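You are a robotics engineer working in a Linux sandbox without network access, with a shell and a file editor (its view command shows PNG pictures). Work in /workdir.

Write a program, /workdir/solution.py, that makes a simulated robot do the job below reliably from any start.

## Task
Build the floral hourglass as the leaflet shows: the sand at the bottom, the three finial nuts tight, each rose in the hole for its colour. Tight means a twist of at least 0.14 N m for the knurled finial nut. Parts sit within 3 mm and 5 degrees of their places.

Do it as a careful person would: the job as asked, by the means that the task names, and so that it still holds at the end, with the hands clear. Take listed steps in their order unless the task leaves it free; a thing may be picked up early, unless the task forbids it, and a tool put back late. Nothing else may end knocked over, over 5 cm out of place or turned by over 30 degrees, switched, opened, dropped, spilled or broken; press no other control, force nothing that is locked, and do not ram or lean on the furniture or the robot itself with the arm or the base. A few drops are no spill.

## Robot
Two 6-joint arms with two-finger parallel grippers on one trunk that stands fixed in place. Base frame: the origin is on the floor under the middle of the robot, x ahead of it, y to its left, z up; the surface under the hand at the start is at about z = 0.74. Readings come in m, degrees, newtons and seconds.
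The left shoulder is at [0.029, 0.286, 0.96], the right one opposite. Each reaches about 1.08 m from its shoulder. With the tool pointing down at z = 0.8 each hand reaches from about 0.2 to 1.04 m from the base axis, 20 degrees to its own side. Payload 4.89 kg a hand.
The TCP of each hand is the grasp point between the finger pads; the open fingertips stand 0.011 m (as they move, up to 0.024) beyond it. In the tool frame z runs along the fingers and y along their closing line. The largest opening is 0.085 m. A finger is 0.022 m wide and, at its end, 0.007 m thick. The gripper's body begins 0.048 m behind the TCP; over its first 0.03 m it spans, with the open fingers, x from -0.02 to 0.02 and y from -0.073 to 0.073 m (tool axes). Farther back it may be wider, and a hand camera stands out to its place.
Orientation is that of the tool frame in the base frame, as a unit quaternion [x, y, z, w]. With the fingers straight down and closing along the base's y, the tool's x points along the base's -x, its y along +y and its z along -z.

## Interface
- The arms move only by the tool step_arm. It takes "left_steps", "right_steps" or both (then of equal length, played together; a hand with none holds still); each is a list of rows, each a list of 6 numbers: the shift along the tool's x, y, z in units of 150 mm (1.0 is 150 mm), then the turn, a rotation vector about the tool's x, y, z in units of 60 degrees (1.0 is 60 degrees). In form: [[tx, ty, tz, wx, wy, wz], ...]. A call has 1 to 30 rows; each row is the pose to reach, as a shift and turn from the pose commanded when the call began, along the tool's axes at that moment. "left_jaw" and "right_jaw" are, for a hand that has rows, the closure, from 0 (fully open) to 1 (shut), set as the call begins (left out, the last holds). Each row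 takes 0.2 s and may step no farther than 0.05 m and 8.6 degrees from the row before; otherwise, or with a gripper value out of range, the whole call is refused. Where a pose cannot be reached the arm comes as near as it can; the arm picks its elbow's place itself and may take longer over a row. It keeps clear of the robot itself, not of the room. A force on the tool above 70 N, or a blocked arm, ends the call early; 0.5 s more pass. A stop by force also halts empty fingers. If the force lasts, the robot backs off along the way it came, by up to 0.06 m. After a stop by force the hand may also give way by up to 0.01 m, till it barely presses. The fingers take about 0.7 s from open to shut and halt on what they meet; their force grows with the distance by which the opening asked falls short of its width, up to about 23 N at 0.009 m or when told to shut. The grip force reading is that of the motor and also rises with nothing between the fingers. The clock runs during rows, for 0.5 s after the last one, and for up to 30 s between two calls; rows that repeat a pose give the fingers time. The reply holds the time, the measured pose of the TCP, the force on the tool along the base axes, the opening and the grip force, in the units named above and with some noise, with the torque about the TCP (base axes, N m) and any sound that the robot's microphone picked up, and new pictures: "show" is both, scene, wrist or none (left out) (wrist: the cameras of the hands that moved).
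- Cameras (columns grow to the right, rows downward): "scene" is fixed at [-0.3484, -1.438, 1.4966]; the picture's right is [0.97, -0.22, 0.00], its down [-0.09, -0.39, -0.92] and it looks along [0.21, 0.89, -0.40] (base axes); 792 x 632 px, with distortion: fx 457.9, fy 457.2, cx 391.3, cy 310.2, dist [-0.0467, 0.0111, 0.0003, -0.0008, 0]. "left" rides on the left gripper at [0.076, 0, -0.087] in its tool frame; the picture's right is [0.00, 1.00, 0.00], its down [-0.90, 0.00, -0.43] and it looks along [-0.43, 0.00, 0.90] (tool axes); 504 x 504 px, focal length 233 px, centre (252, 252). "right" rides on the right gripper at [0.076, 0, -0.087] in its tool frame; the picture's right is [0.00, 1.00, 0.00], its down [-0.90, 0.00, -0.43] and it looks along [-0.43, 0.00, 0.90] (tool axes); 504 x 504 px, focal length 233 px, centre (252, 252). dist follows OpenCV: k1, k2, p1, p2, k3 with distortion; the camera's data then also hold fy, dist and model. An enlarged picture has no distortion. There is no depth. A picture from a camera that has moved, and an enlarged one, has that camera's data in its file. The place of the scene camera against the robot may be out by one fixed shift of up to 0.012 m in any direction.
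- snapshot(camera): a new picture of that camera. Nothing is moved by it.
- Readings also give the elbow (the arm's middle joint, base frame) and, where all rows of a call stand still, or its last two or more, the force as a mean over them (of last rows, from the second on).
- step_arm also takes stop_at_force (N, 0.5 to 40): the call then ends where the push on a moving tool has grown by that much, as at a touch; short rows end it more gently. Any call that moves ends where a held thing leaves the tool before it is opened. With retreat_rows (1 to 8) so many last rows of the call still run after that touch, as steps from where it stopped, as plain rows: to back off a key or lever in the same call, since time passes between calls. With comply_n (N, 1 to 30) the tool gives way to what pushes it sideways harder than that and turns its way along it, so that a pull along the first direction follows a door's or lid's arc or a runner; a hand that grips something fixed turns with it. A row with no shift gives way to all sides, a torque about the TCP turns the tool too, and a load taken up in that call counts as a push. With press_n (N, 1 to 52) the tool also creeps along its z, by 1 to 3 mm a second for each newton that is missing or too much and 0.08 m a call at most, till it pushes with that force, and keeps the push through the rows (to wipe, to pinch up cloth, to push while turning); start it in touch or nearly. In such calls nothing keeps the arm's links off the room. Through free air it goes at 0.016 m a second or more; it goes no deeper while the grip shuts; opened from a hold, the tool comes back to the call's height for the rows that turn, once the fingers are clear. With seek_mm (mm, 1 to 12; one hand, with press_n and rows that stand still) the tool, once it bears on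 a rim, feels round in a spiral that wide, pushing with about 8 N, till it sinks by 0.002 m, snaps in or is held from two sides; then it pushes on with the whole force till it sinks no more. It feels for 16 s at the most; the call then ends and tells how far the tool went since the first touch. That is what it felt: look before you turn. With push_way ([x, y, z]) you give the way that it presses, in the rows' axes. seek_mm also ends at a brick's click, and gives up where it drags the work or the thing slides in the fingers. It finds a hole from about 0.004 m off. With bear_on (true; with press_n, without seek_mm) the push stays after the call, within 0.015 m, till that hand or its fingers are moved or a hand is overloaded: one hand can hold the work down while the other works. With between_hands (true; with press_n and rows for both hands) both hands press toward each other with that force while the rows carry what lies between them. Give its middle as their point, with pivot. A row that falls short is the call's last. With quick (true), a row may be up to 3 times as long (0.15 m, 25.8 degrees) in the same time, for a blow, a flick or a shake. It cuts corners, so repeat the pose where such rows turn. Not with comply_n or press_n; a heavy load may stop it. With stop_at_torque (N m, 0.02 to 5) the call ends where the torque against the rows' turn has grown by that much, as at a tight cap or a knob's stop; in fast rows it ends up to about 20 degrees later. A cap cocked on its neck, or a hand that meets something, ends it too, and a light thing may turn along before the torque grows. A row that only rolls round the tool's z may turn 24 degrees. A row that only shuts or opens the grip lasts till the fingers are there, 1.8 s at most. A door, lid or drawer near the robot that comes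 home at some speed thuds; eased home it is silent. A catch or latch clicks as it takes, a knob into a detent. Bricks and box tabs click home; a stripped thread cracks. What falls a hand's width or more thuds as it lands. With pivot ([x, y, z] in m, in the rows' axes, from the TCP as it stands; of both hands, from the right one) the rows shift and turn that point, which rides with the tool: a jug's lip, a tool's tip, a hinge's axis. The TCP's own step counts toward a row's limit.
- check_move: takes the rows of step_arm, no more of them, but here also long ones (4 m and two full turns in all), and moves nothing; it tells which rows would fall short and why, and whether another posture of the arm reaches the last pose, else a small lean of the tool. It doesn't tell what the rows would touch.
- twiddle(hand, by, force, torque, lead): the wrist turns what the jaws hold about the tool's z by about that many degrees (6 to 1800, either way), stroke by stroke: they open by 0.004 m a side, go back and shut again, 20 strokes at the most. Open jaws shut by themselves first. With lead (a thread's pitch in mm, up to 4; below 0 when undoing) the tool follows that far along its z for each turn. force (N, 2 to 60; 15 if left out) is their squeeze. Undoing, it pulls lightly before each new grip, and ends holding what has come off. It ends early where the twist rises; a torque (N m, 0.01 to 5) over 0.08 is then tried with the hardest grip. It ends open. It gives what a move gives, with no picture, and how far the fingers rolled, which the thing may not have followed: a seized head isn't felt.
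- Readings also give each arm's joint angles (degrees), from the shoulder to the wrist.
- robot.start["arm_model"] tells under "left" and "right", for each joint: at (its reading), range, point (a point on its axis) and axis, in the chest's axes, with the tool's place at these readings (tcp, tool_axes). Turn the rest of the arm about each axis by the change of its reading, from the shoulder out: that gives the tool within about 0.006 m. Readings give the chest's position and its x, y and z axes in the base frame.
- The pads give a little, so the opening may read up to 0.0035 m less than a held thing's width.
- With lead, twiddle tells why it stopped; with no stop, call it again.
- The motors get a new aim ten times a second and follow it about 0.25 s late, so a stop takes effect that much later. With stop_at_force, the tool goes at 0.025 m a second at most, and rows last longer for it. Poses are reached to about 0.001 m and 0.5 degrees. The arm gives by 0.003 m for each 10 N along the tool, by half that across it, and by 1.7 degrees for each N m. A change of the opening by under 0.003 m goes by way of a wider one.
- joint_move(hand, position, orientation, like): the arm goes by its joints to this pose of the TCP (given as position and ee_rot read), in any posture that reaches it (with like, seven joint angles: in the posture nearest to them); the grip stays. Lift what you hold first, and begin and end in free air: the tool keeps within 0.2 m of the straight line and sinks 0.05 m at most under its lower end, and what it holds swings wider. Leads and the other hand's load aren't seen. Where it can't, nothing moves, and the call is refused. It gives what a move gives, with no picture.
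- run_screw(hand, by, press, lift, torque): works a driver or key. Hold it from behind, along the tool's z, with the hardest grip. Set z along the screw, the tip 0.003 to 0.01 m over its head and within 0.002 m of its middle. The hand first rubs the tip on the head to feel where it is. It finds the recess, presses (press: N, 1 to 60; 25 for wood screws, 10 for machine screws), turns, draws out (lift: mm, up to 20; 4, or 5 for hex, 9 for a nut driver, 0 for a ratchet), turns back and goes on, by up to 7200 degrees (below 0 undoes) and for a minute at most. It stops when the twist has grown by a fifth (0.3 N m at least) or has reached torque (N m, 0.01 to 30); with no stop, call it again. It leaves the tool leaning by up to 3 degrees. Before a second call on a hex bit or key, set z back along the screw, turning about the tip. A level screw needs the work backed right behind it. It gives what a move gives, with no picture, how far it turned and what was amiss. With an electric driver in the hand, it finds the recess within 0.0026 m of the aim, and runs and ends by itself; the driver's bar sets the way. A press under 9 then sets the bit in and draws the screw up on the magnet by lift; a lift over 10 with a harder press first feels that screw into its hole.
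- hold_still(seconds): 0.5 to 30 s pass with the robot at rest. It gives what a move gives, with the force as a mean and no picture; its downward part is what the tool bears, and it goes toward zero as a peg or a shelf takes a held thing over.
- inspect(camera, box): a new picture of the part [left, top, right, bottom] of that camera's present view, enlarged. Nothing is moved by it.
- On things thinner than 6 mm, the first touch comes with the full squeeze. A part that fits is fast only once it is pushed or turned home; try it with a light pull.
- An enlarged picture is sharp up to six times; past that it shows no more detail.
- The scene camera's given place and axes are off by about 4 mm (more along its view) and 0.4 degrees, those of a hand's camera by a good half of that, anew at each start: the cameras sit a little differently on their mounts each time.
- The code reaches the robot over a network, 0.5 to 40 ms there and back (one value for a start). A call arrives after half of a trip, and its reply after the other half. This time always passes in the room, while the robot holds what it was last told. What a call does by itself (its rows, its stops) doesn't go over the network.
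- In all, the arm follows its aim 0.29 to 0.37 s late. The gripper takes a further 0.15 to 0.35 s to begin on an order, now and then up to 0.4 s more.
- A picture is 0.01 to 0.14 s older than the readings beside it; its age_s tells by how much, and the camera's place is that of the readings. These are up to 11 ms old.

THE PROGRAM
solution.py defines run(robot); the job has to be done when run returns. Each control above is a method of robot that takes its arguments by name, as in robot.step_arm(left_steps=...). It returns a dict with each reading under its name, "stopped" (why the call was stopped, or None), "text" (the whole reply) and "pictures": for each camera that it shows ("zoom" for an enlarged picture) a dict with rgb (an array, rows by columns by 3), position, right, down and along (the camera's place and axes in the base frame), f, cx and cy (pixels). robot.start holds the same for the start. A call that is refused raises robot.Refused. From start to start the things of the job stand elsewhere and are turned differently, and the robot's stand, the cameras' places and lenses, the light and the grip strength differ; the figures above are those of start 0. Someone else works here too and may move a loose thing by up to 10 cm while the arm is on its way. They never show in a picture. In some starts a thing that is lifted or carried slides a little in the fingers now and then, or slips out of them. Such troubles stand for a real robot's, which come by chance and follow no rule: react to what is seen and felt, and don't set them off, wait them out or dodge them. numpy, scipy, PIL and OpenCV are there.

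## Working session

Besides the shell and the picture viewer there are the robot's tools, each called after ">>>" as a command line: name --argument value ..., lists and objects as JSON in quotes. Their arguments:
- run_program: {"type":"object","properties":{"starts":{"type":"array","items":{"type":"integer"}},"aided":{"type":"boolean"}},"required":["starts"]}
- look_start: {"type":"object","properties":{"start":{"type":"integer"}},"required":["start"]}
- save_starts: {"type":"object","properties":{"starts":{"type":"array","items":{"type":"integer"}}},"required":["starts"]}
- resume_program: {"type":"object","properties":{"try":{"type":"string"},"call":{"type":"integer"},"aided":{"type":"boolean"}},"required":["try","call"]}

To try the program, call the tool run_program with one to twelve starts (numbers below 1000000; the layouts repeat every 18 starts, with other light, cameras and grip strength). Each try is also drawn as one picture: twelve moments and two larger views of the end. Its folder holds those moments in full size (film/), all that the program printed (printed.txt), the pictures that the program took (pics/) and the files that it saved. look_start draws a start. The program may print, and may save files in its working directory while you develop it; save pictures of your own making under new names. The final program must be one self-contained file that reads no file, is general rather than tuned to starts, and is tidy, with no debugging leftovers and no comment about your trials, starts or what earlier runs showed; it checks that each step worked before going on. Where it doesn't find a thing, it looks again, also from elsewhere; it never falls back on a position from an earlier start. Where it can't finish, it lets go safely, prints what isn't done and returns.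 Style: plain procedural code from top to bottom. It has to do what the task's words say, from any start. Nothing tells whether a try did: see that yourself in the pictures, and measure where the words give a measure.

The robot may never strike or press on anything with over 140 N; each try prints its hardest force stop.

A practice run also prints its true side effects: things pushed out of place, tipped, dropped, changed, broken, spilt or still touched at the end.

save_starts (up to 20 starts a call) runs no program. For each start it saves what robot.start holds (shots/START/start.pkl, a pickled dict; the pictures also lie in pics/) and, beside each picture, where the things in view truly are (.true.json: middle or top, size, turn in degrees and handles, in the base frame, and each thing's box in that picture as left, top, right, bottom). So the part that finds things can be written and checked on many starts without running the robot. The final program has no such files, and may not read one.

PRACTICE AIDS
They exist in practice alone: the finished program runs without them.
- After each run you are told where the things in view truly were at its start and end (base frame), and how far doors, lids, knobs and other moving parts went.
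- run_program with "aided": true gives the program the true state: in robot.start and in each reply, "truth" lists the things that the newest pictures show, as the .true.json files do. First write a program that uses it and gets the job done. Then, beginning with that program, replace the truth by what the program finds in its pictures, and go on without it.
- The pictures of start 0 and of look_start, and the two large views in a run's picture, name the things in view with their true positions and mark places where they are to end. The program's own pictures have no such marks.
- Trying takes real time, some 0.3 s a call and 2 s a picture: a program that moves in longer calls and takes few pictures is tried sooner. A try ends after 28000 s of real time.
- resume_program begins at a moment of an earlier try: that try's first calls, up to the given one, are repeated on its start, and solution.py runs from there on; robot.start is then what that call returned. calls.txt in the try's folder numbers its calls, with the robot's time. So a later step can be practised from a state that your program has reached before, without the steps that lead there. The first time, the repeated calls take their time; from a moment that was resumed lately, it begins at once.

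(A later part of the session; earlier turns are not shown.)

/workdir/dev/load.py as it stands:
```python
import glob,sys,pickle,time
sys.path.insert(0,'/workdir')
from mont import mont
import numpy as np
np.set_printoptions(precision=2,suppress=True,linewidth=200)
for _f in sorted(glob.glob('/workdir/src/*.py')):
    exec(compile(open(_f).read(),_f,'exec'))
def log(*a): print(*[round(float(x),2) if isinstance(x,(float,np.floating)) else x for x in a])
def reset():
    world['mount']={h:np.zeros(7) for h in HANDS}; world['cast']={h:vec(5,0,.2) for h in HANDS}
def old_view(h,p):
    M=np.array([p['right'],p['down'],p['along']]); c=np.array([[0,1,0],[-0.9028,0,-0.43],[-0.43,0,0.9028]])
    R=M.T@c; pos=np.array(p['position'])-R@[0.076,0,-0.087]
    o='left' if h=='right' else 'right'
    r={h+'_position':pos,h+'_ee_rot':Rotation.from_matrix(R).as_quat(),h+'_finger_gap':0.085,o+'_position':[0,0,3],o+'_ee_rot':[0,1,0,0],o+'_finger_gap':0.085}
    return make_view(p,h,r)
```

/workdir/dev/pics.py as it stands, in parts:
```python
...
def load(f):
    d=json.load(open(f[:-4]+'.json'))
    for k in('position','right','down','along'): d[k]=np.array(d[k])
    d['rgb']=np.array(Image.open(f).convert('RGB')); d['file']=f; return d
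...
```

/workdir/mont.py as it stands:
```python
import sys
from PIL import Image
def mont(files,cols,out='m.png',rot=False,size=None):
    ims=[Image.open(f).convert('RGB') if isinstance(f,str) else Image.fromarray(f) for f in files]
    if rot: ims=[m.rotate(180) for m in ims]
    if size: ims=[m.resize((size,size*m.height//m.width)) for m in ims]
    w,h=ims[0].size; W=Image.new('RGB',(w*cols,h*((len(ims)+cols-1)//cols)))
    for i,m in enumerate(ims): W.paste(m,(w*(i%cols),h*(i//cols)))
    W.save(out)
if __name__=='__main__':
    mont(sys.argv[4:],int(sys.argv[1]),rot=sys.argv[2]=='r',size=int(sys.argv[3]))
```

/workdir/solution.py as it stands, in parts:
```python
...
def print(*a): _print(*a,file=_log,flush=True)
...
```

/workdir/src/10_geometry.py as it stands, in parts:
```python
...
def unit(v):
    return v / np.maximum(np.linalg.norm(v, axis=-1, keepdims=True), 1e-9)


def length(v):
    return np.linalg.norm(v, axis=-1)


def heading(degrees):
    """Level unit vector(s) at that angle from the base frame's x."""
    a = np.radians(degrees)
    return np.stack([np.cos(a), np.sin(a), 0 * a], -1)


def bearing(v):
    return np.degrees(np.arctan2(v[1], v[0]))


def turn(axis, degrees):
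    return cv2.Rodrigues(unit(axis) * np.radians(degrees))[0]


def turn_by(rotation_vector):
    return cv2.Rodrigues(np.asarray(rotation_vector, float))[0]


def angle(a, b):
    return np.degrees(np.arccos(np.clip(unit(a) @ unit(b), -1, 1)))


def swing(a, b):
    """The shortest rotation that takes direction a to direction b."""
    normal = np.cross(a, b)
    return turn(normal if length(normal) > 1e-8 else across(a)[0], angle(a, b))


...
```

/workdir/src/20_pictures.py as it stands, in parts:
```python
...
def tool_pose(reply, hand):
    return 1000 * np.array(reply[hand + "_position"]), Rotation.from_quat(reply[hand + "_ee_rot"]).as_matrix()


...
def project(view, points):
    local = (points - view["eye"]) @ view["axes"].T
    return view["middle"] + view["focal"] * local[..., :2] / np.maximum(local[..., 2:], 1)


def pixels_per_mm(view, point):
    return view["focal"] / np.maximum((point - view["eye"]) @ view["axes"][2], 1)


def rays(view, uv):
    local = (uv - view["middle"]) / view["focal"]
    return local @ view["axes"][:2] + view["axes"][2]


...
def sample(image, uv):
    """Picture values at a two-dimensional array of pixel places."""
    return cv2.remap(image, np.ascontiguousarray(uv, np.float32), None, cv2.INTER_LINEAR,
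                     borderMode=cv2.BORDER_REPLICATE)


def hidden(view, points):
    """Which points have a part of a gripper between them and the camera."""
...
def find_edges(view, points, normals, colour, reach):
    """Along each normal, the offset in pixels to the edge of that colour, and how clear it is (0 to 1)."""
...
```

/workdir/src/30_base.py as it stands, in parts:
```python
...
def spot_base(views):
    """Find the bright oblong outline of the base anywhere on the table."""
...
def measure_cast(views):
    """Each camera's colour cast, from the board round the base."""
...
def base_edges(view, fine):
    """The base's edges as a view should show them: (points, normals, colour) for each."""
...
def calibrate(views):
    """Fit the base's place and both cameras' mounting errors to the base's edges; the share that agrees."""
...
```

View /workdir/m.png

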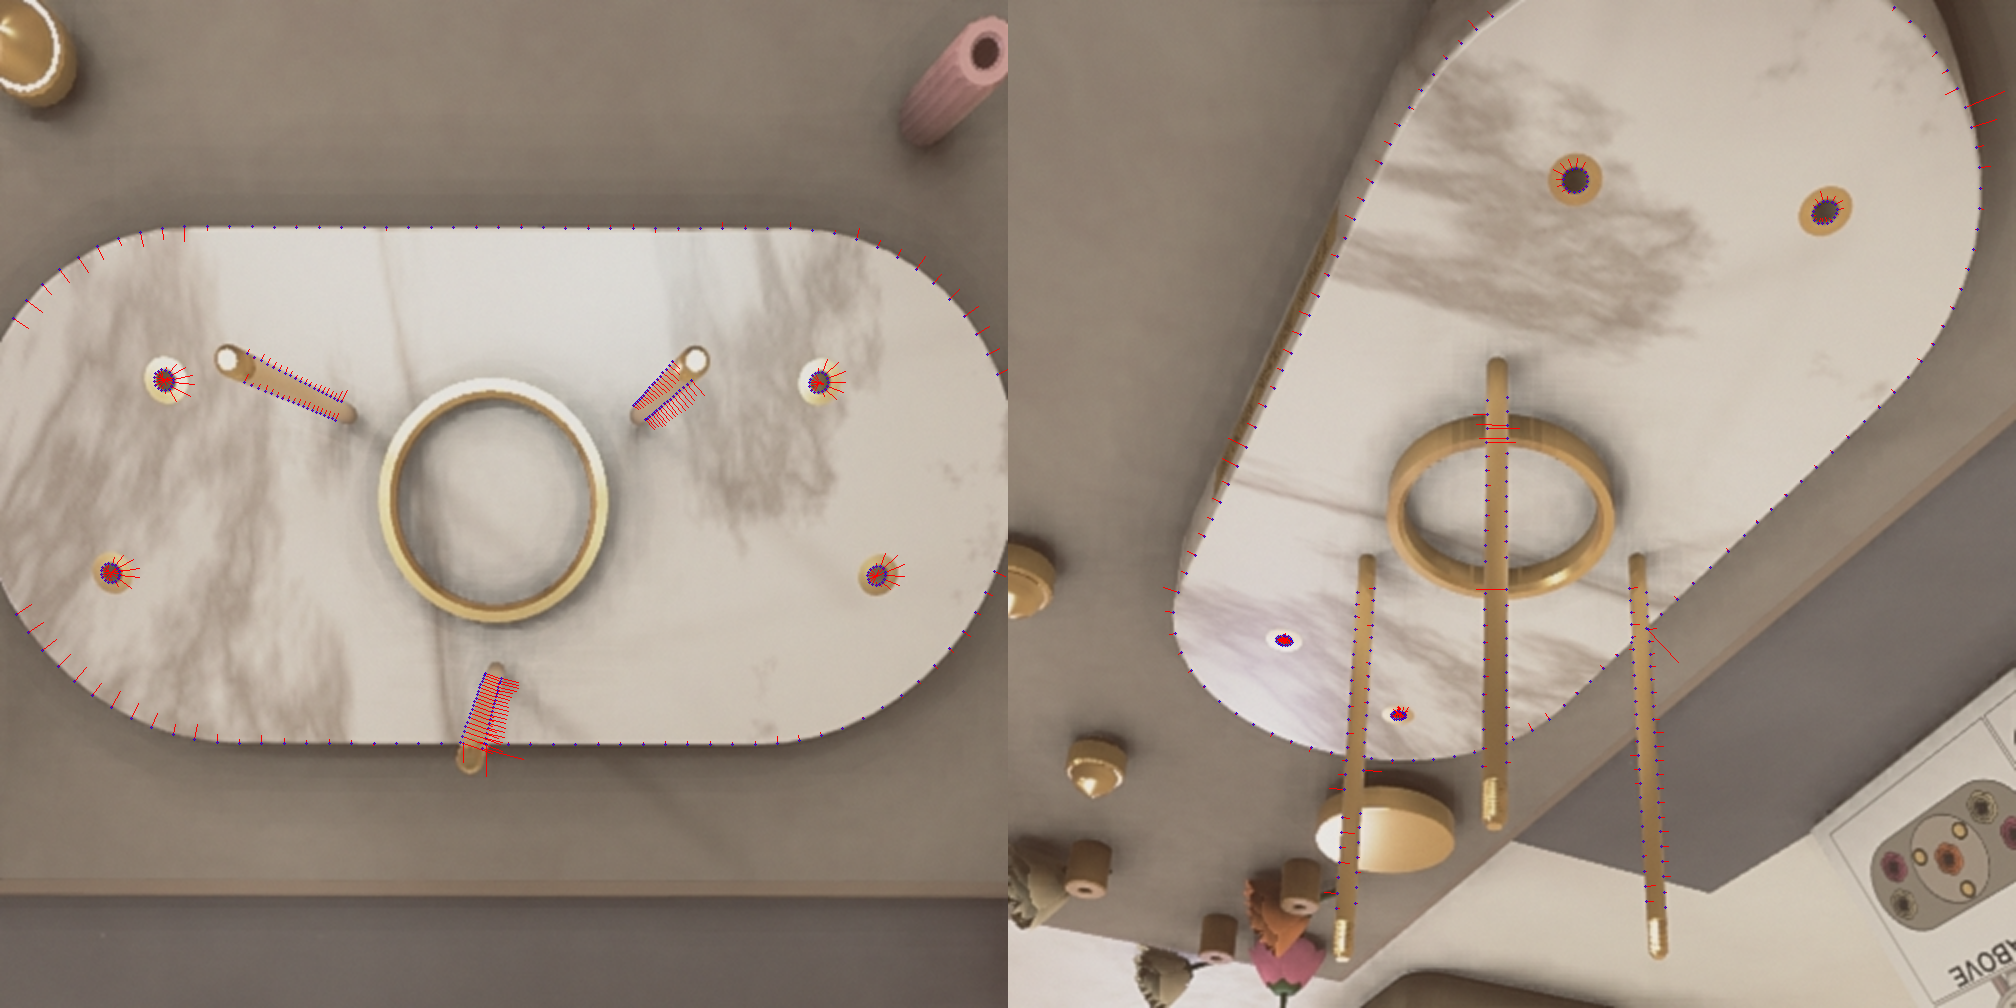

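```bash
cd /workdir/src; cat > 50_body.py <<'E'
# ---------------------------------------------------------------- the robot's body and free room

def fingertip(gap):
    """How far the fingertips stand beyond the TCP at that opening."""
    return np.sqrt(60 ** 2 - (gap / 2 - 5) ** 2) - 36


def gripper_boxes(gap):
    """Low and high corners of boxes round the gripper, in the tool frame; fingers and palm come first."""
    g, tip = gap / 2, fingertip(gap)
    knuckle = 63 + 0.3 * g
    halves = [(11, g, g + 7, tip - 7, tip), (11, g, g + 13, tip - 38, tip - 7), (14, g, g + 30, tip - 50, tip - 38),
              (18, g, knuckle - 6, -48, tip - 50), (21, 0, knuckle, -92, -48)]
    boxes = [(-x, min(s * y0, s * y1), z0, x, max(s * y0, s * y1), z1) for x, y0, y1, z0, z1 in halves for s in (1, -1)]
    boxes += [(-41, -41, -150, 41, 41, -82), (-58, -21, -124, -29, 21, -80),
              (59, -26, -130, 102, 26, -78), (30, -22, -130, 63, 22, -108)]
    boxes = np.array(boxes, float)
    return boxes[:, :3], boxes[:, 3:]


def posture(hand, position, axes):
    """The wrist's roll angle and spheres along the arm for a tool pose, or None if it is out of easy reach."""
    shoulder = world["shoulder"][hand]
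    offset = -WRIST_OFFSET * np.sign(shoulder[1])
    wrist = position - WRIST_TO_TCP * axes[:, 2]
    out = length((wrist - shoulder)[:2])
    if out < 1.4 * WRIST_OFFSET:
        return None
    ahead = heading(bearing(wrist - shoulder) - np.degrees(np.arcsin(offset / out)))
    aside = vec(-ahead[1], ahead[0], 0)
    link = np.cross(axes[:, 2], aside)
    if length(link) < 0.45:
        return None
    link = unit(link)
    knuckle = wrist - WRIST_LINK * link
    forearm_end = knuckle - offset * aside
    span = forearm_end - shoulder
    if not 190 < length(span) < UPPER_ARM + FOREARM - 18 or span @ ahead < 40:
        return None
    rise = np.arccos((UPPER_ARM ** 2 + span @ span - FOREARM ** 2) / (2 * UPPER_ARM * length(span)))
    elbow = shoulder + UPPER_ARM * turn_by(-rise * aside) @ unit(span)
    roll = np.degrees(np.arctan2(link @ axes[:, 1], -link @ axes[:, 0]))
    centres = np.vstack([wrist + np.outer([70, 30, -20], axes[:, 2]), np.linspace(wrist, knuckle - 15 * link, 3)[1:],
                         np.linspace(knuckle, forearm_end, 3)[1:], np.linspace(forearm_end, elbow, 8)[1:]])
    if np.abs(centres[:, 1]).max() > SIDE_LIMIT:
        return None
    return roll, spheres(centres, ARM_RADIUS)


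def spheres(centres, radius):
    return np.column_stack([centres, np.broadcast_to(radius, len(centres))])


def arm_spheres(hand):
    """Spheres round an arm and its gripper as they stand, with the berth the other arm should give them."""
    position, axes = pose(hand)
    local = vec([0, 45, -5], [0, -45, -5], [0, 45, -60], [0, -45, -60], [-20, 0, -110], [70, 0, -105], [0, 0, -40])
    arm = posture(hand, position, axes)
    found = [spheres(position + local @ axes.T, 40)] + ([arm[1]] if arm else [])
    return np.vstack(found) + vec(0, 0, 0, 30)


def clearance(hand, position, axes, gap, cloud, load=None):
    """The least distance (30 at most) from gripper, load and arm to the cloud of spheres and to what they stand on."""
    arm = posture(hand, position, axes)
    if arm is None or abs(arm[0]) > ROLL_LIMIT:
        return -99.0
    low, high = gripper_boxes(gap)
    if load is not None:
        low, high = np.vstack([low, load.min(0)]), np.vstack([high, load.max(0)])
    corners = position + (low[:, None] + CUBE * (high - low)[:, None]).reshape(-1, 3) @ axes.T
    least = min(30, (corners[:, 2] - ground(corners)).min(), arm[1][:, 2].min() - ARM_RADIUS - world["base"][2])
    local = (cloud[:, :3] - position) @ axes
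    near = (np.maximum(low.min(0) - local, local - high.max(0)).max(1) - cloud[:, 3]) < least
    if near.any():
        outside = np.maximum(low - local[near, None], local[near, None] - high)
        distance = length(np.maximum(outside, 0)) + np.minimum(outside.max(-1), 0)
        least = min(least, (distance.min(1) - cloud[near, 3]).min())
    tall = cloud[cloud[:, 2] + cloud[:, 3] > arm[1][:, 2].min() - ARM_RADIUS - least]
    if len(tall):
        least = min(least, (cdist(arm[1][:, :3], tall[:, :3]).min(0) - tall[:, 3]).min() - ARM_RADIUS)
    return least
E
cat > 60_motion.py <<'E'
# ---------------------------------------------------------------- moving and looking

def call(control, **arguments):
    """Use one of the robot's controls and keep its readings."""
    world["reply"] = getattr(world["robot"], control)(**arguments)
    trace(control, arguments)  #D
    return world["reply"]


def pose(hand):
    return tool_pose(world["reply"], hand)


def opening(hand):
    return 1000 * world["reply"][hand + "_finger_gap"]


def other(hand):
    return HANDS[1 - HANDS.index(hand)]


def tool_axes(side, lean=0):
    """Fingers down with the camera toward the bearing `side`; the wrist then leans that way."""
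    return turn(UP, side) @ turn(EY, lean) @ np.diag([1.0, -1, -1])


def between(hand, start, end, step=47.0, step_angle=8.2):
    """Poses from one pose to another, with the wrist rolling the way that stays within its range."""
    tilt = cv2.Rodrigues(swing(start[1][:, 2], end[1][:, 2]))[0][:, 0]
    rest = (turn_by(tilt) @ start[1]).T @ end[1]
    roll = bearing(rest[:, 0])
    first, last = posture(hand, *start), posture(hand, *end)
    if first and last:
        roll += 360 * round((last[0] - first[0] - roll) / 360)
    count = int(max(length(end[0] - start[0]) / step, np.hypot(np.degrees(length(tilt)), roll) / step_angle)) + 1
    return [(start[0] + t * (end[0] - start[0]), turn_by(t * tilt) @ start[1] @ turn(UP, t * roll))
            for t in np.arange(1, count + 1) / count]


def play(paths, rest=2, gaps=None, **options):
    """Run each hand along its list of poses and let it come to rest; True unless the robot stopped it."""
    count = max(len(path) for path in paths.values()) + rest
    origin = {hand: pose(hand) for hand in paths}
    for hand, gap in (gaps or {}).items():
        options[hand + "_jaw"] = float(np.clip(1 - gap / OPEN, 0, 1))
    for first in range(0, count, 30):
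        for hand, path in paths.items():
            position, axes = origin[hand]
            poses = (path + [path[-1]] * (count - len(path)))[first:first + 30]
            options[hand + "_steps"] = [
                np.r_[(p - position) @ axes / 150, np.degrees(Rotation.from_matrix(axes.T @ r).as_rotvec()) / 60].tolist()
                for p, r in poses]
            origin[hand] = poses[-1]
        if call("step_arm", **options)["stopped"]:
            return False
    return True


def move(hand, position, axes=None, step=47.0, gap=None, **options):
    """Go straight to a pose."""
    start = pose(hand)
    path = between(hand, start, (position, start[1] if axes is None else axes), step)
    return play({hand: path}, gaps=None if gap is None else {hand: gap}, **options)


def shift(hand, by, **options):
    return move(hand, pose(hand)[0] + by, **options)


def set_gap(hand, gap):
    shift(hand, np.zeros(3), gap=gap, rest=0)


def settle(hand, position, axes, within=0.5):
    """Correct the tool until its reading is at the pose."""
    for _ in range(4):
        now, now_axes = pose(hand)
        if length(now - position) < within and max(map(angle, now_axes.T, axes.T)) < 0.6:
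            break
        if not move(hand, position, axes, rest=1):
            return False
        within += 0.1
    return True


def picture(hand, box=None):
    """A view from a hand's camera, whole or of a part enlarged."""
    robot = world["robot"]
    if box is None:
        taken = robot.snapshot(camera=hand)["pictures"][hand]
    else:
        taken = robot.inspect(camera=hand, box=[int(x) for x in box])["pictures"]["zoom"]
    return make_view(taken, hand, world["reply"])


def close_up(hand, point, size):
    """An enlarged view that shows `size` mm round a point."""
    position, axes = pose(hand)
    x, y, depth = CAMERA_AXES @ ((point - position) @ axes - CAMERA_AT)
    scale = FOCAL / max(depth, 1)
    half = np.clip(round(scale * size / 2), 42, 252)
    u, v = np.clip(np.round(252 + scale * vec(x, y)), half, 504 - half)
    return picture(hand, [u - half, v - half, u + half, v + half])


def viewpoint(target, side, distance, slant, lean=0):
    """The tool pose that puts the camera at a distance from the target, `slant` from straight above it."""
    axes = tool_axes(side, lean)
    eye = target + distance * turn(UP, side) @ turn(EY, slant) @ UP
    return eye - axes @ CAMERA_AT, axes
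E
cat > 00_head.py <<'E'
"""Build the floral hourglass. Lengths are in mm, angles in degrees, forces in N."""
import itertools

import cv2
import numpy as np
from scipy import ndimage
from scipy.spatial.distance import cdist
from scipy.spatial.transform import Rotation

EX, EY, UP = np.eye(3)
CUBE = np.array(list(itertools.product((0, 1), repeat=3)))

# The robot.
HANDS = ("left", "right")
UPPER_ARM, FOREARM, WRIST_OFFSET, WRIST_LINK, WRIST_TO_TCP, ARM_RADIUS = 425.0, 392.0, 133.5, 100.0, 242.0, 56.0
ROLL_LIMIT = 168.0  # of the last joint
SIDE_LIMIT = 520.0  # the arms' joints stay this near the robot's middle plane
OPEN = 85.0
FINGER_BOXES = 10
CAMERA_AT = np.array([76.0, 0, -87])
CAMERA_AXES = np.array([[0, 1, 0], [-0.903, 0, -0.43], [-0.43, 0, 0.903]])
FOCAL = 233.0
FREE_VIEW = 0.1  # slope of the rays beyond which the open fingers come into the picture

# The marble base, in its own frame.
TABLE_Z = 740.0
BOARD_THICK, BASE_THICK = 8.5, 24.0
BASE_STRAIGHT, BASE_RADIUS = 75.0, 64.8
ROD_RADIUS, ROD_TOP = 2.3, 120.0
RODS = 44.0 * np.array([[1, 0, 0], [-0.5, 0.75 ** 0.5, 0], [-0.5, -0.75 ** 0.5, 0]])
EYELETS = np.array([[18, 105, 0.6], [-30, 85, 0.6], [-30, -85, 0.6], [18, -105, 0.6]])
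EYELET_HOLE = 2.45

OPPONENT = np.float32([[1 / 3, 1, 1], [1 / 3, -2, 0], [1 / 3, 1, -1]])
COLOURS = {
    "light": lambda l, m, w: l / 0.2,
    "dark": lambda l, m, w: -l / 0.3,
    "warm": lambda l, m, w: (w - m) / 0.2,
}
world = {}
E
cat > ../dev/debug.py <<'E'
import pickle, time
np.set_printoptions(precision=1, suppress=True, linewidth=250)
_log = open('log.txt', 'w')
_views = open('views.pkl', 'wb')
_n = {'view': 0, 'call': 0}
def log(*a):
    t = world['reply']['clock'] if 'reply' in world else 0
    print('%6.1f' % t, *[round(float(x), 2) if isinstance(x, (float, np.floating)) else x for x in a], file=_log, flush=True)
def trace(control, a):
    r = world['reply']; _n['call'] += 1
    for h in HANDS:
        if h + '_steps' in a or a.get('hand') == h:
            log('      .', _n['call'], h[0], len(a.get(h + '_steps', [])), {k: (round(v, 2) if isinstance(v, float) else v) for k, v in a.items() if 'steps' not in k and k != 'push_way'}, pose(h)[0], 'F', r[h + '_wrist_force'], 'Tz', r[h + '_wrist_torque'][2], 'gap', opening(h), 'j7', r[h + '_joint angles'][-1], r['stopped'] or '',
                *[(k, v) for k, v in r.items() if not k.startswith(('left', 'right', 'chest', 'clock', 'text', 'pictures', 'truth', 'stopped'))])
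_make_view = make_view
def make_view(picture, hand, reply):
    v = _make_view(picture, hand, reply)
    _n['view'] += 1; _n['call'] += 1; v['id'] = _n['view']
    pic = dict(picture); pic['rgb'] = cv2.imencode('.png', np.asarray(picture['rgb']))[1]
    pickle.dump(('view', v['id'], pic, hand, {k: x for k, x in reply.items() if k.startswith(('left', 'right', 'clock'))}), _views); _views.flush()
    log('      v', v['id'], hand[0])
    return v
def dump(tag):
    pickle.dump(('world', tag, {k: v for k, v in world.items() if k not in ('robot', 'reply', 'views')}, {k: x for k, x in world['reply'].items() if k.startswith(('left', 'right', 'clock'))}), _views); _views.flush()
E
cat > ../build.py <<'E'
"""python3 build.py final | dev [extra.py ...]"""
import glob,sys,re
text='\n\n'.join(open(f).read() for f in sorted(glob.glob('/workdir/src/*.py')))
if sys.argv[1]=='final':
    text=''.join(l for l in text.splitlines(True) if not l.rstrip().endswith('#D'))
else:
    text+='\n\n'+open('/workdir/dev/debug.py').read()+''.join('\n\n'+open(f).read() for f in sys.argv[2:])
compile(text,'solution.py','exec')
open('/workdir/solution.py','w').write(text); print(len(text.splitlines()),'lines')
E
cat > ../dev/x_cal.py <<'E'
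def begin(robot):
    s=robot.start
    world.update(robot=robot,reply=s,mount={h:np.zeros(7) for h in HANDS},cast={h:vec(5,0,.2) for h in HANDS},
      shoulder={h:1000*(np.array(s['chest position'])+s['arm_model'][h]['point'][0]) for h in HANDS})
def run(robot):
    begin(robot)
    go=lambda T,**k: play({h:between(h,pose(h),T[h]) for h in T},**k)
    go({'left':(vec(620,160,1160),tool_axes(180)),'right':(vec(620,-240,1160),tool_axes(180))})
    spot_base([picture(h) for h in HANDS])
    B=world['base']
    post={h:viewpoint(B+80*UP,s*120,420,65,20) for h,s in zip(HANDS,(1,-1))}
    go(post)
    for h,s in zip(HANDS,(1,-1)):
        L=[post[h]]+[viewpoint(B+40*UP,180+s*a,d,sl,le) for a,d,sl,le in ((-90,250,18,0),(-140,250,18,0),(-60,280,45,30),(0,250,18,0),(0,280,40,25),(60,250,18,0),(120,250,18,0),(0,380,10,0))]
        for P in L:
            go({h:P})
            log('pose',pose(h)[0]-P[0],posture(h,*pose(h))[0] if posture(h,*pose(h)) else None,posture(h,*pose(h))[1][-1] if posture(h,*pose(h)) else None,np.array(world['reply'][h+'_elbow'])*1000)
            close_up(h,B+40*UP,220)
            call('hold_still',seconds=1.5); log('later',pose(h)[0]-P[0])
            close_up(h,B+40*UP,220)
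        go({h:post[h]})
    dump('end')
E
cd ..; python3 build.py dev dev/x_cal.py
```

```text
590 lines
```

>>> run_program --starts '[3,9,12]'

```text
start 3: the program ran to its end; ended at 95 s after 78 calls; force stops 0; side effects: none; picture: runs/010_start3/film.png
truly, at the start (base frame, m): sand glass middle [0.58, 0.147, 0.801], turned -172.0 degrees; brass top cup middle [0.533, -0.25, 0.764], turned -90.0 degrees; fluted pillar sleeve middle [0.318, 0.159, 0.771], turned 107.0 degrees; fluted pillar sleeve middle [0.332, 0.225, 0.771], turned 25.0 degrees; large pearl bead middle [0.581, 0.057, 0.757], turned -151.0 degrees; fluted pillar sleeve middle [0.285, 0.302, 0.762], turned 60.0 degrees; fluted pillar sleeve middle [0.36, 0.353, 0.771], turned 160.0 degrees; large pearl bead middle [0.279, -0.13, 0.748], turned -75.0 degrees; fluted pillar sleeve middle [0.439, 0.442, 0.762], turned 158.0 degrees; fluted pillar sleeve middle [0.368, -0.009, 0.771], turned -114.0 degrees; large pearl bead middle [0.329, -0.291, 0.757], turned -3.0 degrees; marble top plate middle [0.518, 0.265, 0.775], turned -90.0 degrees; pink silk rose head middle [0.379, -0.049, 0.76], turned -178.0 degrees; cream silk rose head middle [0.404, -0.275, 0.761], turned -73.0 degrees; pink silk rose head middle [0.573, -0.332, 0.76], turned 91.0 degrees; cream silk rose head middle [0.506, -0.512, 0.752], turned 15.0 degrees
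truly, at the end (base frame, m): sand glass middle [0.58, 0.147, 0.801], turned -172.0 degrees; brass top cup middle [0.533, -0.25, 0.764], turned -90.0 degrees; fluted pillar sleeve middle [0.318, 0.159, 0.771], turned 107.0 degrees; fluted pillar sleeve middle [0.332, 0.225, 0.771], turned 25.0 degrees; large pearl bead middle [0.581, 0.057, 0.757], turned -151.0 degrees; fluted pillar sleeve middle [0.285, 0.302, 0.762], turned 60.0 degrees; fluted pillar sleeve middle [0.36, 0.353, 0.771], turned 160.0 degrees; large pearl bead middle [0.279, -0.13, 0.748], turned -75.0 degrees; fluted pillar sleeve middle [0.439, 0.442, 0.762], turned 158.0 degrees; fluted pillar sleeve middle [0.368, -0.009, 0.771], turned -114.0 degrees; large pearl bead middle [0.329, -0.291, 0.757], turned -3.0 degrees; marble top plate middle [0.518, 0.265, 0.775], turned -90.0 degrees; pink silk rose head middle [0.379, -0.049, 0.76], turned -178.0 degrees; cream silk rose head middle [0.404, -0.275, 0.761], turned -73.0 degrees; pink silk rose head middle [0.573, -0.332, 0.76], turned 91.0 degrees; cream silk rose head middle [0.506, -0.512, 0.752], turned 15.0 degrees

start 9: the program ran to its end; ended at 93 s after 78 calls; force stops 0; side effects: none; picture: runs/010_start9/film.png
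truly, at the start (base frame, m): sand glass middle [0.953, 0.09, 0.786], turned -53.0 degrees; brass top cup middle [0.833, -0.25, 0.764], turned -90.0 degrees; fluted pillar sleeve middle [0.603, 0.296, 0.771], turned -15.0 degrees; fluted pillar sleeve middle [0.625, 0.014, 0.771], turned 69.0 degrees; large pearl bead middle [0.712, 0.196, 0.757], turned -8.0 degrees; fluted pillar sleeve middle [0.684, 0.09, 0.771], turned -63.0 degrees; fluted pillar sleeve middle [0.628, 0.331, 0.771], turned -163.0 degrees; large pearl bead middle [0.733, 0.345, 0.757], turned 142.0 degrees; fluted pillar sleeve middle [0.595, 0.383, 0.762], turned 3.0 degrees; fluted pillar sleeve middle [0.609, 0.167, 0.771], turned -43.0 degrees; large pearl bead middle [0.684, -0.028, 0.757], turned 69.0 degrees; marble top plate middle [0.818, 0.265, 0.775], turned -90.0 degrees; pink silk rose head middle [0.909, -0.115, 0.752], turned 52.0 degrees; cream silk rose head middle [0.602, -0.058, 0.761], turned 0.0 degrees; pink silk rose head middle [0.893, -0.38, 0.757], turned -63.0 degrees; cream silk rose head middle [0.803, -0.481, 0.752], turned -126.0 degrees
truly, at the end (base frame, m): sand glass middle [0.953, 0.09, 0.786], turned -53.0 degrees; brass top cup middle [0.833, -0.25, 0.764], turned -90.0 degrees; fluted pillar sleeve middle [0.603, 0.296, 0.771], turned -15.0 degrees; fluted pillar sleeve middle [0.625, 0.014, 0.771], turned 69.0 degrees; large pearl bead middle [0.712, 0.196, 0.757], turned -8.0 degrees; fluted pillar sleeve middle [0.684, 0.09, 0.771], turned -63.0 degrees; fluted pillar sleeve middle [0.628, 0.331, 0.771], turned -163.0 degrees; large pearl bead middle [0.733, 0.345, 0.757], turned 142.0 degrees; fluted pillar sleeve middle [0.595, 0.383, 0.762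], turned 3.0 degrees; fluted pillar sleeve middle [0.609, 0.167, 0.771], turned -43.0 degrees; large pearl bead middle [0.684, -0.028, 0.757], turned 69.0 degrees; marble top plate middle [0.818, 0.265, 0.775], turned -90.0 degrees; pink silk rose head middle [0.909, -0.115, 0.752], turned 52.0 degrees; cream silk rose head middle [0.602, -0.058, 0.761], turned 0.0 degrees; pink silk rose head middle [0.893, -0.38, 0.757], turned -63.0 degrees; cream silk rose head middle [0.803, -0.481, 0.752], turned -126.0 degrees

start 12: the program ran to its end; ended at 95 s after 78 calls; force stops 0; side effects: none; picture: runs/010_start12/film.png
truly, at the start (base frame, m): sand glass middle [0.708, 0.157, 0.801], turned -167.0 degrees; brass top cup middle [0.733, -0.25, 0.764], turned -90.0 degrees; fluted pillar sleeve middle [0.602, 0.403, 0.762], turned 164.0 degrees; fluted pillar sleeve middle [0.603, 0.126, 0.771], turned 30.0 degrees; large pearl bead middle [0.789, 0.147, 0.757], turned -103.0 degrees; fluted pillar sleeve middle [0.469, 0.289, 0.762], turned 87.0 degrees; fluted pillar sleeve middle [0.52, -0.04, 0.771], turned 49.0 degrees; large pearl bead middle [0.483, 0.214, 0.748], turned 99.0 degrees; fluted pillar sleeve middle [0.673, 0.377, 0.762], turned -154.0 degrees; fluted pillar sleeve middle [0.641, 0.145, 0.771], turned 147.0 degrees; large pearl bead middle [0.599, 0.314, 0.757], turned -169.0 degrees; marble top plate middle [0.718, 0.265, 0.775], turned -90.0 degrees; pink silk rose head middle [0.532, -0.21, 0.76], turned -19.0 degrees; cream silk rose head middle [0.779, -0.392, 0.76], turned 117.0 degrees; pink silk rose head middle [0.691, -0.387, 0.76], turned 71.0 degrees; cream silk rose head middle [0.82, -0.135, 0.751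], turned -162.0 degrees
truly, at the end (base frame, m): sand glass middle [0.708, 0.157, 0.801], turned -167.0 degrees; brass top cup middle [0.733, -0.25, 0.764], turned -90.0 degrees; fluted pillar sleeve middle [0.602, 0.403, 0.762], turned 164.0 degrees; fluted pillar sleeve middle [0.603, 0.126, 0.771], turned 30.0 degrees; large pearl bead middle [0.789, 0.147, 0.757], turned -103.0 degrees; fluted pillar sleeve middle [0.469, 0.289, 0.762], turned 87.0 degrees; fluted pillar sleeve middle [0.52, -0.04, 0.771], turned 49.0 degrees; large pearl bead middle [0.483, 0.214, 0.748], turned 99.0 degrees; fluted pillar sleeve middle [0.673, 0.377, 0.762], turned -154.0 degrees; fluted pillar sleeve middle [0.641, 0.145, 0.771], turned 147.0 degrees; large pearl bead middle [0.599, 0.314, 0.757], turned -169.0 degrees; marble top plate middle [0.718, 0.265, 0.775], turned -90.0 degrees; pink silk rose head middle [0.532, -0.21, 0.76], turned -19.0 degrees; cream silk rose head middle [0.779, -0.392, 0.76], turned 117.0 degrees; pink silk rose head middle [0.691, -0.387, 0.76], turned 71.0 degrees; cream silk rose head middle [0.82, -0.135, 0.751], turned -162.0 degrees
```

```bash
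cd /workdir; cat >> dev/load.py <<'E'
def read_run(path):
    """views by id (lazily made) and world dumps"""
    V={};W=[]
    f=open(f'/workdir/runs/{path}/views.pkl','rb')
    while True:
        try: x=pickle.load(f)
        except Exception: break
        if x[0]=='view': V[x[1]]=x[2:]
        else: W.append(x[1:])
    return V,W
def mk(V,i):
    pic,h,r=V[i]; pic=dict(pic); pic['rgb']=cv2.imdecode(pic['rgb'],1); v=make_view(pic,h,r); v['id']=i; return v
E
grep -E "pose|later" runs/010_start9/log.txt | head -20; grep -E " \. " runs/010_start9/log.txt | sed -n 4,9p | cut -c1-150; cat > /tmp/b.py <<'E'
exec(open('/workdir/dev/load.py').read())
for s in (3,9,12):
    V,W=read_run(f'010_start{s}'); reset()
    spot_base([mk(V,1),mk(V,2)]); A=[mk(V,i) for i in range(3,39,2)]; C=[mk(V,i) for i in range(4,39,2)]; measure_cast(C); calibrate(C)
    for L in (A,C):
        o=[]
        for v in L:
            aim(v); N=[];O=[]
            for p,n,c in base_edges(v,True)[1:]:
                off,w=find_edges(v,p,n,c,4); k=(w>0.3)&~hidden(v,p); N.append(n[k]);O.append(off[k])
            N=np.vstack(N);O=np.concatenate(O);w=np.ones(len(O))
            for i in range(8): x=np.linalg.lstsq(N*w[:,None],O*w,rcond=None)[0]; r=O-N@x; w=1/(1+(r/0.6)**2)
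            o.append('%+.1f,%+.1f'%tuple(x/pixels_per_mm(v,world['base']+40*UP)))
        print(' '.join(o))
E
python3 /tmp/b.py
```

```text
   6.2 pose [ 0.6  0.2 -0.1] 55.76 [ 158.2  415.5 1373.6   56. ] [ 156.5  410.4 1375.2]
   8.2 later [ 0.6  0.2 -0.1]
  10.5 pose [-0.6 -0.1 -0.1] 65.78 [ 380.1  274.8 1199.1   56. ] [ 378.6  269.  1198.8]
  12.5 later [-0.5  0.2  0.1]
  15.0 pose [-2.1 -1.3 -1. ] 115.11 [ 380.6  273.5 1197.6   56. ] [ 379.4  266.2 1198. ]
  17.0 later [-2.1 -1.3 -1. ]
  20.2 pose [ 2.8  0.7 -0.3] 42.35 [ 274.2  367.4 1323.4   56. ] [ 271.8  362.  1322. ]
  22.3 later [ 2.8  0.6 -0.4]
  25.1 pose [-0.3 -0.7 -1.6] -24.84 [ 378.6  274.7 1201.1   56. ] [ 375.   267.2 1198.2]
  27.2 later [-0.2 -0.6 -1.7]
  29.0 pose [-0.7  1.3  0.6] -27.79 [ 269.5  296.8 1308.8   56. ] [ 263.7  289.3 1308. ]
  31.1 later [-0.6  1.4  0.5]
  33.7 pose [-0.4 -0.1 -0.1] -84.52 [ 381.1  272.8 1196.4   56. ] [ 378.6  268.8 1195. ]
  35.8 later [-0.4 -0.1  0. ]
  38.4 pose [ 0.6 -1.3  0.5] -144.66 [ 382.5  272.9 1194.6   56. ] [ 380.9  267.1 1194.3]
  40.5 later [ 0.6 -1.3  0.4]
  43.3 pose [ -5.1   1.3 -46.6] None None [ 402.5  258.3 1154.5]
  45.4 later [ -5.1   1.2 -46.7]
  50.3 pose [ 0.3  0.1 -0.1] -67.24 [ 135.8 -431.6 1378.1   56. ] [ 137.6 -424.5 1379. ]
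  52.3 later [ 0.2  0.1 -0. ]
   5.0       . 4 r 10 {} [ 629.  -296.   971.8] F [-0.1, -0.3, -0.2] Tz 0.01 gap 85.4 j7 -67.7 
   6.2       . 5 l 3 {} [633.9 191.2 974.1] F [-0.4, 0.1, 0.8] Tz -0.02 gap 85.0 j7 -55.8 
  10.5       . 9 l 8 {} [772.4 -49.8 963.2] F [0.2, -0.1, 0.0] Tz -0.01 gap 85.0 j7 -65.8 
  15.0       . 13 l 9 {} [771.9 -51.5 962.3] F [-0.1, 0.2, -0.2] Tz -0.02 gap 85.0 j7 -115.2 
  20.2       . 17 l 13 {} [731.5  26.5 972.8] F [-0.5, 0.5, 0.1] Tz 0.01 gap 85.0 j7 -42.4 
  25.1       . 21 l 11 {} [771.4 -51.7 961.7] F [0.8, -0.7, -0.6] Tz 0.02 gap 85.0 j7 24.7 
base 0.97 [482.  -54.  772.5]
calibrated 0.77 [478.72 -50.17 772.  ] -0.04 [array([ 1.82, -1.66, -0.79,  0.02,  0.2 ,  0.05, -0.24]), array([-0.62, -1.38, -3.71,  0.14, -0.14, -0.01,  0.43])]
-0.0,-0.1 -0.1,+0.1 +0.2,-0.0 +0.1,-0.1 -0.1,+0.3 -0.1,-0.0 -0.0,-0.0 -0.2,-0.4 +0.2,+0.3 +0.1,+0.4 +0.9,+0.5 +0.2,+1.5 +0.7,+0.5 +0.4,-0.4 -0.0,+0.3 -0.8,-0.3 -1.2,+0.3 -0.0,-0.1
-0.0,-0.1 -0.1,+0.2 +0.1,-0.1 +0.1,-0.1 -0.1,+0.3 -0.1,+0.0 +0.0,-0.0 -0.1,-0.3 +0.2,+0.3 +0.1,+0.3 +0.9,+0.5 +0.1,+1.4 +0.7,+0.6 +0.4,-0.4 +0.0,+0.3 -0.9,-0.3 -1.2,+0.3 +0.0,-0.1
base 0.71 [773.  -51.  772.5]
calibrated 0.89 [777.73 -49.84 771.47] 0.03 [array([ 0.85, -2.14,  1.42,  0.1 , -0.07, -0.12,  0.05]), array([-0.64, -1.16,  7.09, -0.07,  0.18, -0.09, -0.3 ])]
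+0.0,-0.1 -0.0,+0.1 -0.4,-0.1 -0.1,+0.1 +0.2,+0.2 +0.0,+0.1 +0.1,-0.0 -0.4,+0.2 +0.2,+0.2 -0.1,+0.2 +0.0,-0.5 +0.5,-0.5 -0.4,+0.3 -0.3,+0.1 -0.3,+0.6 +0.2,+0.4 +0.7,+0.6 +0.0,+0.1
+0.0,-0.1 +0.0,+0.0 -0.4,+0.0 -0.1,+0.1 +0.2,+0.1 +0.1,+0.1 +0.1,-0.0 -0.4,+0.2 +0.1,+0.2 -0.0,+0.0 +0.0,-0.5 +0.4,-0.5 -0.4,+0.3 -0.2,+0.2 -0.3,+0.7 +0.0,+0.3 +0.7,+0.6 +0.0,+0.1
base 0.96 [680.  -51.  772.5]
calibrated 0.8 [678.33 -49.75 772.1 ] -0.13 [array([ 2.16, -0.04, -6.19, -0.01,  0.05, -0.15, -0.46]), array([ 0.66, -0.06, -6.6 ,  0.03, -0.28, -0.09,  0.51])]
-0.0,-0.3 +0.2,-0.0 +0.4,-0.2 +0.0,-0.4 +0.0,+0.1 -0.1,+0.2 -0.5,-0.1 -0.1,-0.6 +0.0,+0.1 +0.1,+0.6 +0.8,+0.8 +0.2,+1.3 +0.8,+0.9 +0.1,-0.0 -0.0,+0.1 -0.6,-0.2 -0.9,+0.7 -0.0,-0.1
-0.0,-0.3 +0.2,+0.1 +0.4,-0.3 +0.1,-0.4 +0.0,+0.1 -0.1,+0.3 -0.5,-0.1 -0.0,-0.6 +0.1,+0.1 +0.1,+0.7 +0.7,+0.9 +0.3,+1.3 +0.7,+0.8 -0.0,+0.0 -0.0,+0.1 -0.5,-0.1 -0.9,+0.6 +0.0,-0.1
```

```bash
cd /workdir; cat > /tmp/b.py <<'E'
exec(open('/workdir/dev/load.py').read())
for s in (3,9,12):
  V,W=read_run(f'010_start{s}')
  for h in HANDS:
    reset(); _l=log; log=lambda *a:0
    spot_base([mk(V,1),mk(V,2)]); C=[mk(V,i) for i in range(4,39,2) if V[i][1]==h]; measure_cast(C) if 0 else 0; calibrate(C); log=_l; calibrate(C)
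    o=[]
    for v in C:
            aim(v); N=[];O=[]
            for p,n,c in base_edges(v,True)[1:]:
                off,w=find_edges(v,p,n,c,4); k=(w>0.3)&~hidden(v,p); N.append(n[k]);O.append(off[k])
            N=np.vstack(N);O=np.concatenate(O);w=np.ones(len(O))
            for i in range(8): x=np.linalg.lstsq(N*w[:,None],O*w,rcond=None)[0]; r=O-N@x; w=1/(1+(r/0.6)**2)
            o.append('%+.1f,%+.1f'%tuple(x/pixels_per_mm(v,world['base']+40*UP)))
    print('   ',' '.join(o))
E
python3 /tmp/b.py
```

```text
calibrated 0.98 [478.83 -50.21 771.72] 0.01 [array([ 1.79, -1.73, -0.61,  0.02,  0.21,  0.03, -0.18]), array([0., 0., 0., 0., 0., 0., 0.])]
    +0.0,-0.1 -0.2,+0.2 +0.0,+0.0 +0.0,+0.0 -0.1,+0.2 -0.0,+0.1 +0.1,+0.0 -0.0,-0.2 +0.3,+0.3
calibrated 0.96 [477.84 -49.84 773.11] 0.0 [array([0., 0., 0., 0., 0., 0., 0.]), array([-1.15, -0.45, -3.69,  0.24,  0.03, -0.07, -0.19])]
    -0.0,-0.1 +0.1,-0.1 -0.1,+0.1 -0.0,-0.5 +0.3,+0.3 -0.0,+0.1 -0.1,+0.0 -0.1,-0.0 +0.1,+0.1
calibrated 0.97 [777.69 -49.59 771.67] 0.0 [array([ 0.84, -2.22,  1.02,  0.07, -0.05, -0.09,  0.15]), array([0., 0., 0., 0., 0., 0., 0.])]
    +0.0,-0.1 +0.2,+0.2 -0.0,+0.1 -0.1,+0.2 +0.0,+0.1 +0.0,+0.1 -0.0,-0.2 -0.2,-0.1 +0.1,+0.1
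calibrated 0.97 [777.93 -50.33 772.71] 0.04 [array([0., 0., 0., 0., 0., 0., 0.]), array([-0.51, -0.78,  5.1 , -0.12,  0.11, -0.08, -0.  ])]
    -0.0,+0.1 +0.1,-0.0 -0.0,+0.0 -0.2,-0.3 +0.1,+0.0 +0.0,+0.1 -0.0,-0.1 +0.1,+0.3 +0.2,+0.2
calibrated 0.96 [678.59 -49.87 771.75] -0.04 [array([ 2.15, -0.17, -6.16, -0.02,  0.06, -0.21, -0.3 ]), array([0., 0., 0., 0., 0., 0., 0.])]
    +0.0,-0.3 -0.1,+0.1 +0.1,+0.0 -0.1,-0.2 +0.1,-0.0 -0.0,+0.4 -0.2,-0.0 +0.2,-0.2 +0.1,+0.1
calibrated 0.97 [677.61 -49.52 772.59] -0.0 [array([0., 0., 0., 0., 0., 0., 0.]), array([ 0.16,  0.06, -7.22,  0.05, -0.13, -0.16,  0.3 ])]
    +0.0,+0.4 +0.0,+0.1 +0.0,-0.0 +0.1,+0.1 -0.2,+0.4 -0.1,+0.1 +0.1,-0.0 -0.1,-0.0 +0.1,+0.0
```

```bash
cd /workdir; cat > /tmp/a.py <<'E'
exec(open('/workdir/dev/load.py').read())
from dev.pics import load
reset()
out=[]
def show(f,z,uv=(252,252),size=60,ang=0):
    p=load(f); v=old_view('right',p); r=rays(v,vec(*uv)); P=v['eye']+r*(z-v['eye'][2])/r[2]
    d=unit(r); e1=unit(v['axes'][0]-d*(v['axes'][0]@d)); e1=turn(d,ang)@e1; e2=np.cross(d,e1)
    g=(np.arange(600)-300)*size/600; pl=P+g[None,:,None]*e1+g[:,None,None]*e2
    im=sample(p['rgb'],project(v,pl))
    for k in range(-30,31,5):
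        a=int(300+k*600/size)
        if 0<=a<600: im[a,::4]=(0,255,255) if k else (255,0,0); im[::4,a]=(0,255,255) if k else (255,0,0)
    print(f,P,angle(-d,UP)); out.append(im)
R='runs/003_start12/pics/'
show(R+'051_zoom.png',760,(250,250),60,-63)
show(R+'046_zoom.png',759.5,(252,250),30,180)
show(R+'041_zoom.png',759.5,(252,245),30,180)
show(R+'015_zoom.png',757,(240,268),30,180)
show(R+'006_zoom.png',778,(238,268),40,180)
show(R+'062_zoom.png',759,(280,210),40,180)
mont(out,3)
E
python3 /tmp/a.py;  ls runs/003_start12/pics/*.png | xargs -n1 basename | tr '\n' ' '
```

```text
runs/003_start12/pics/051_zoom.png [ 531.67 -210.03  760.  ] 0.9320991223850955
runs/003_start12/pics/046_zoom.png [509.33 -86.99 759.5 ] 67.8895408234674
runs/003_start12/pics/041_zoom.png [508.29 -87.41 759.5 ] 50.10800272031591
runs/003_start12/pics/015_zoom.png [602.76 311.99 757.  ] 51.385957934673584
runs/003_start12/pics/006_zoom.png [720.07 261.43 778.  ] 61.08144653553339
runs/003_start12/pics/062_zoom.png [ 562.52 -313.63  759.  ] 52.70996926780282
000_left.png 000_right.png 000_scene.png 005_zoom.png 006_zoom.png 011_zoom.png 015_zoom.png 020_zoom.png 025_zoom.png 026_zoom.png 031_zoom.png 036_zoom.png 041_zoom.png 046_zoom.png 051_zoom.png 056_zoom.png 061_zoom.png 062_zoom.png 067_zoom.png 
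```

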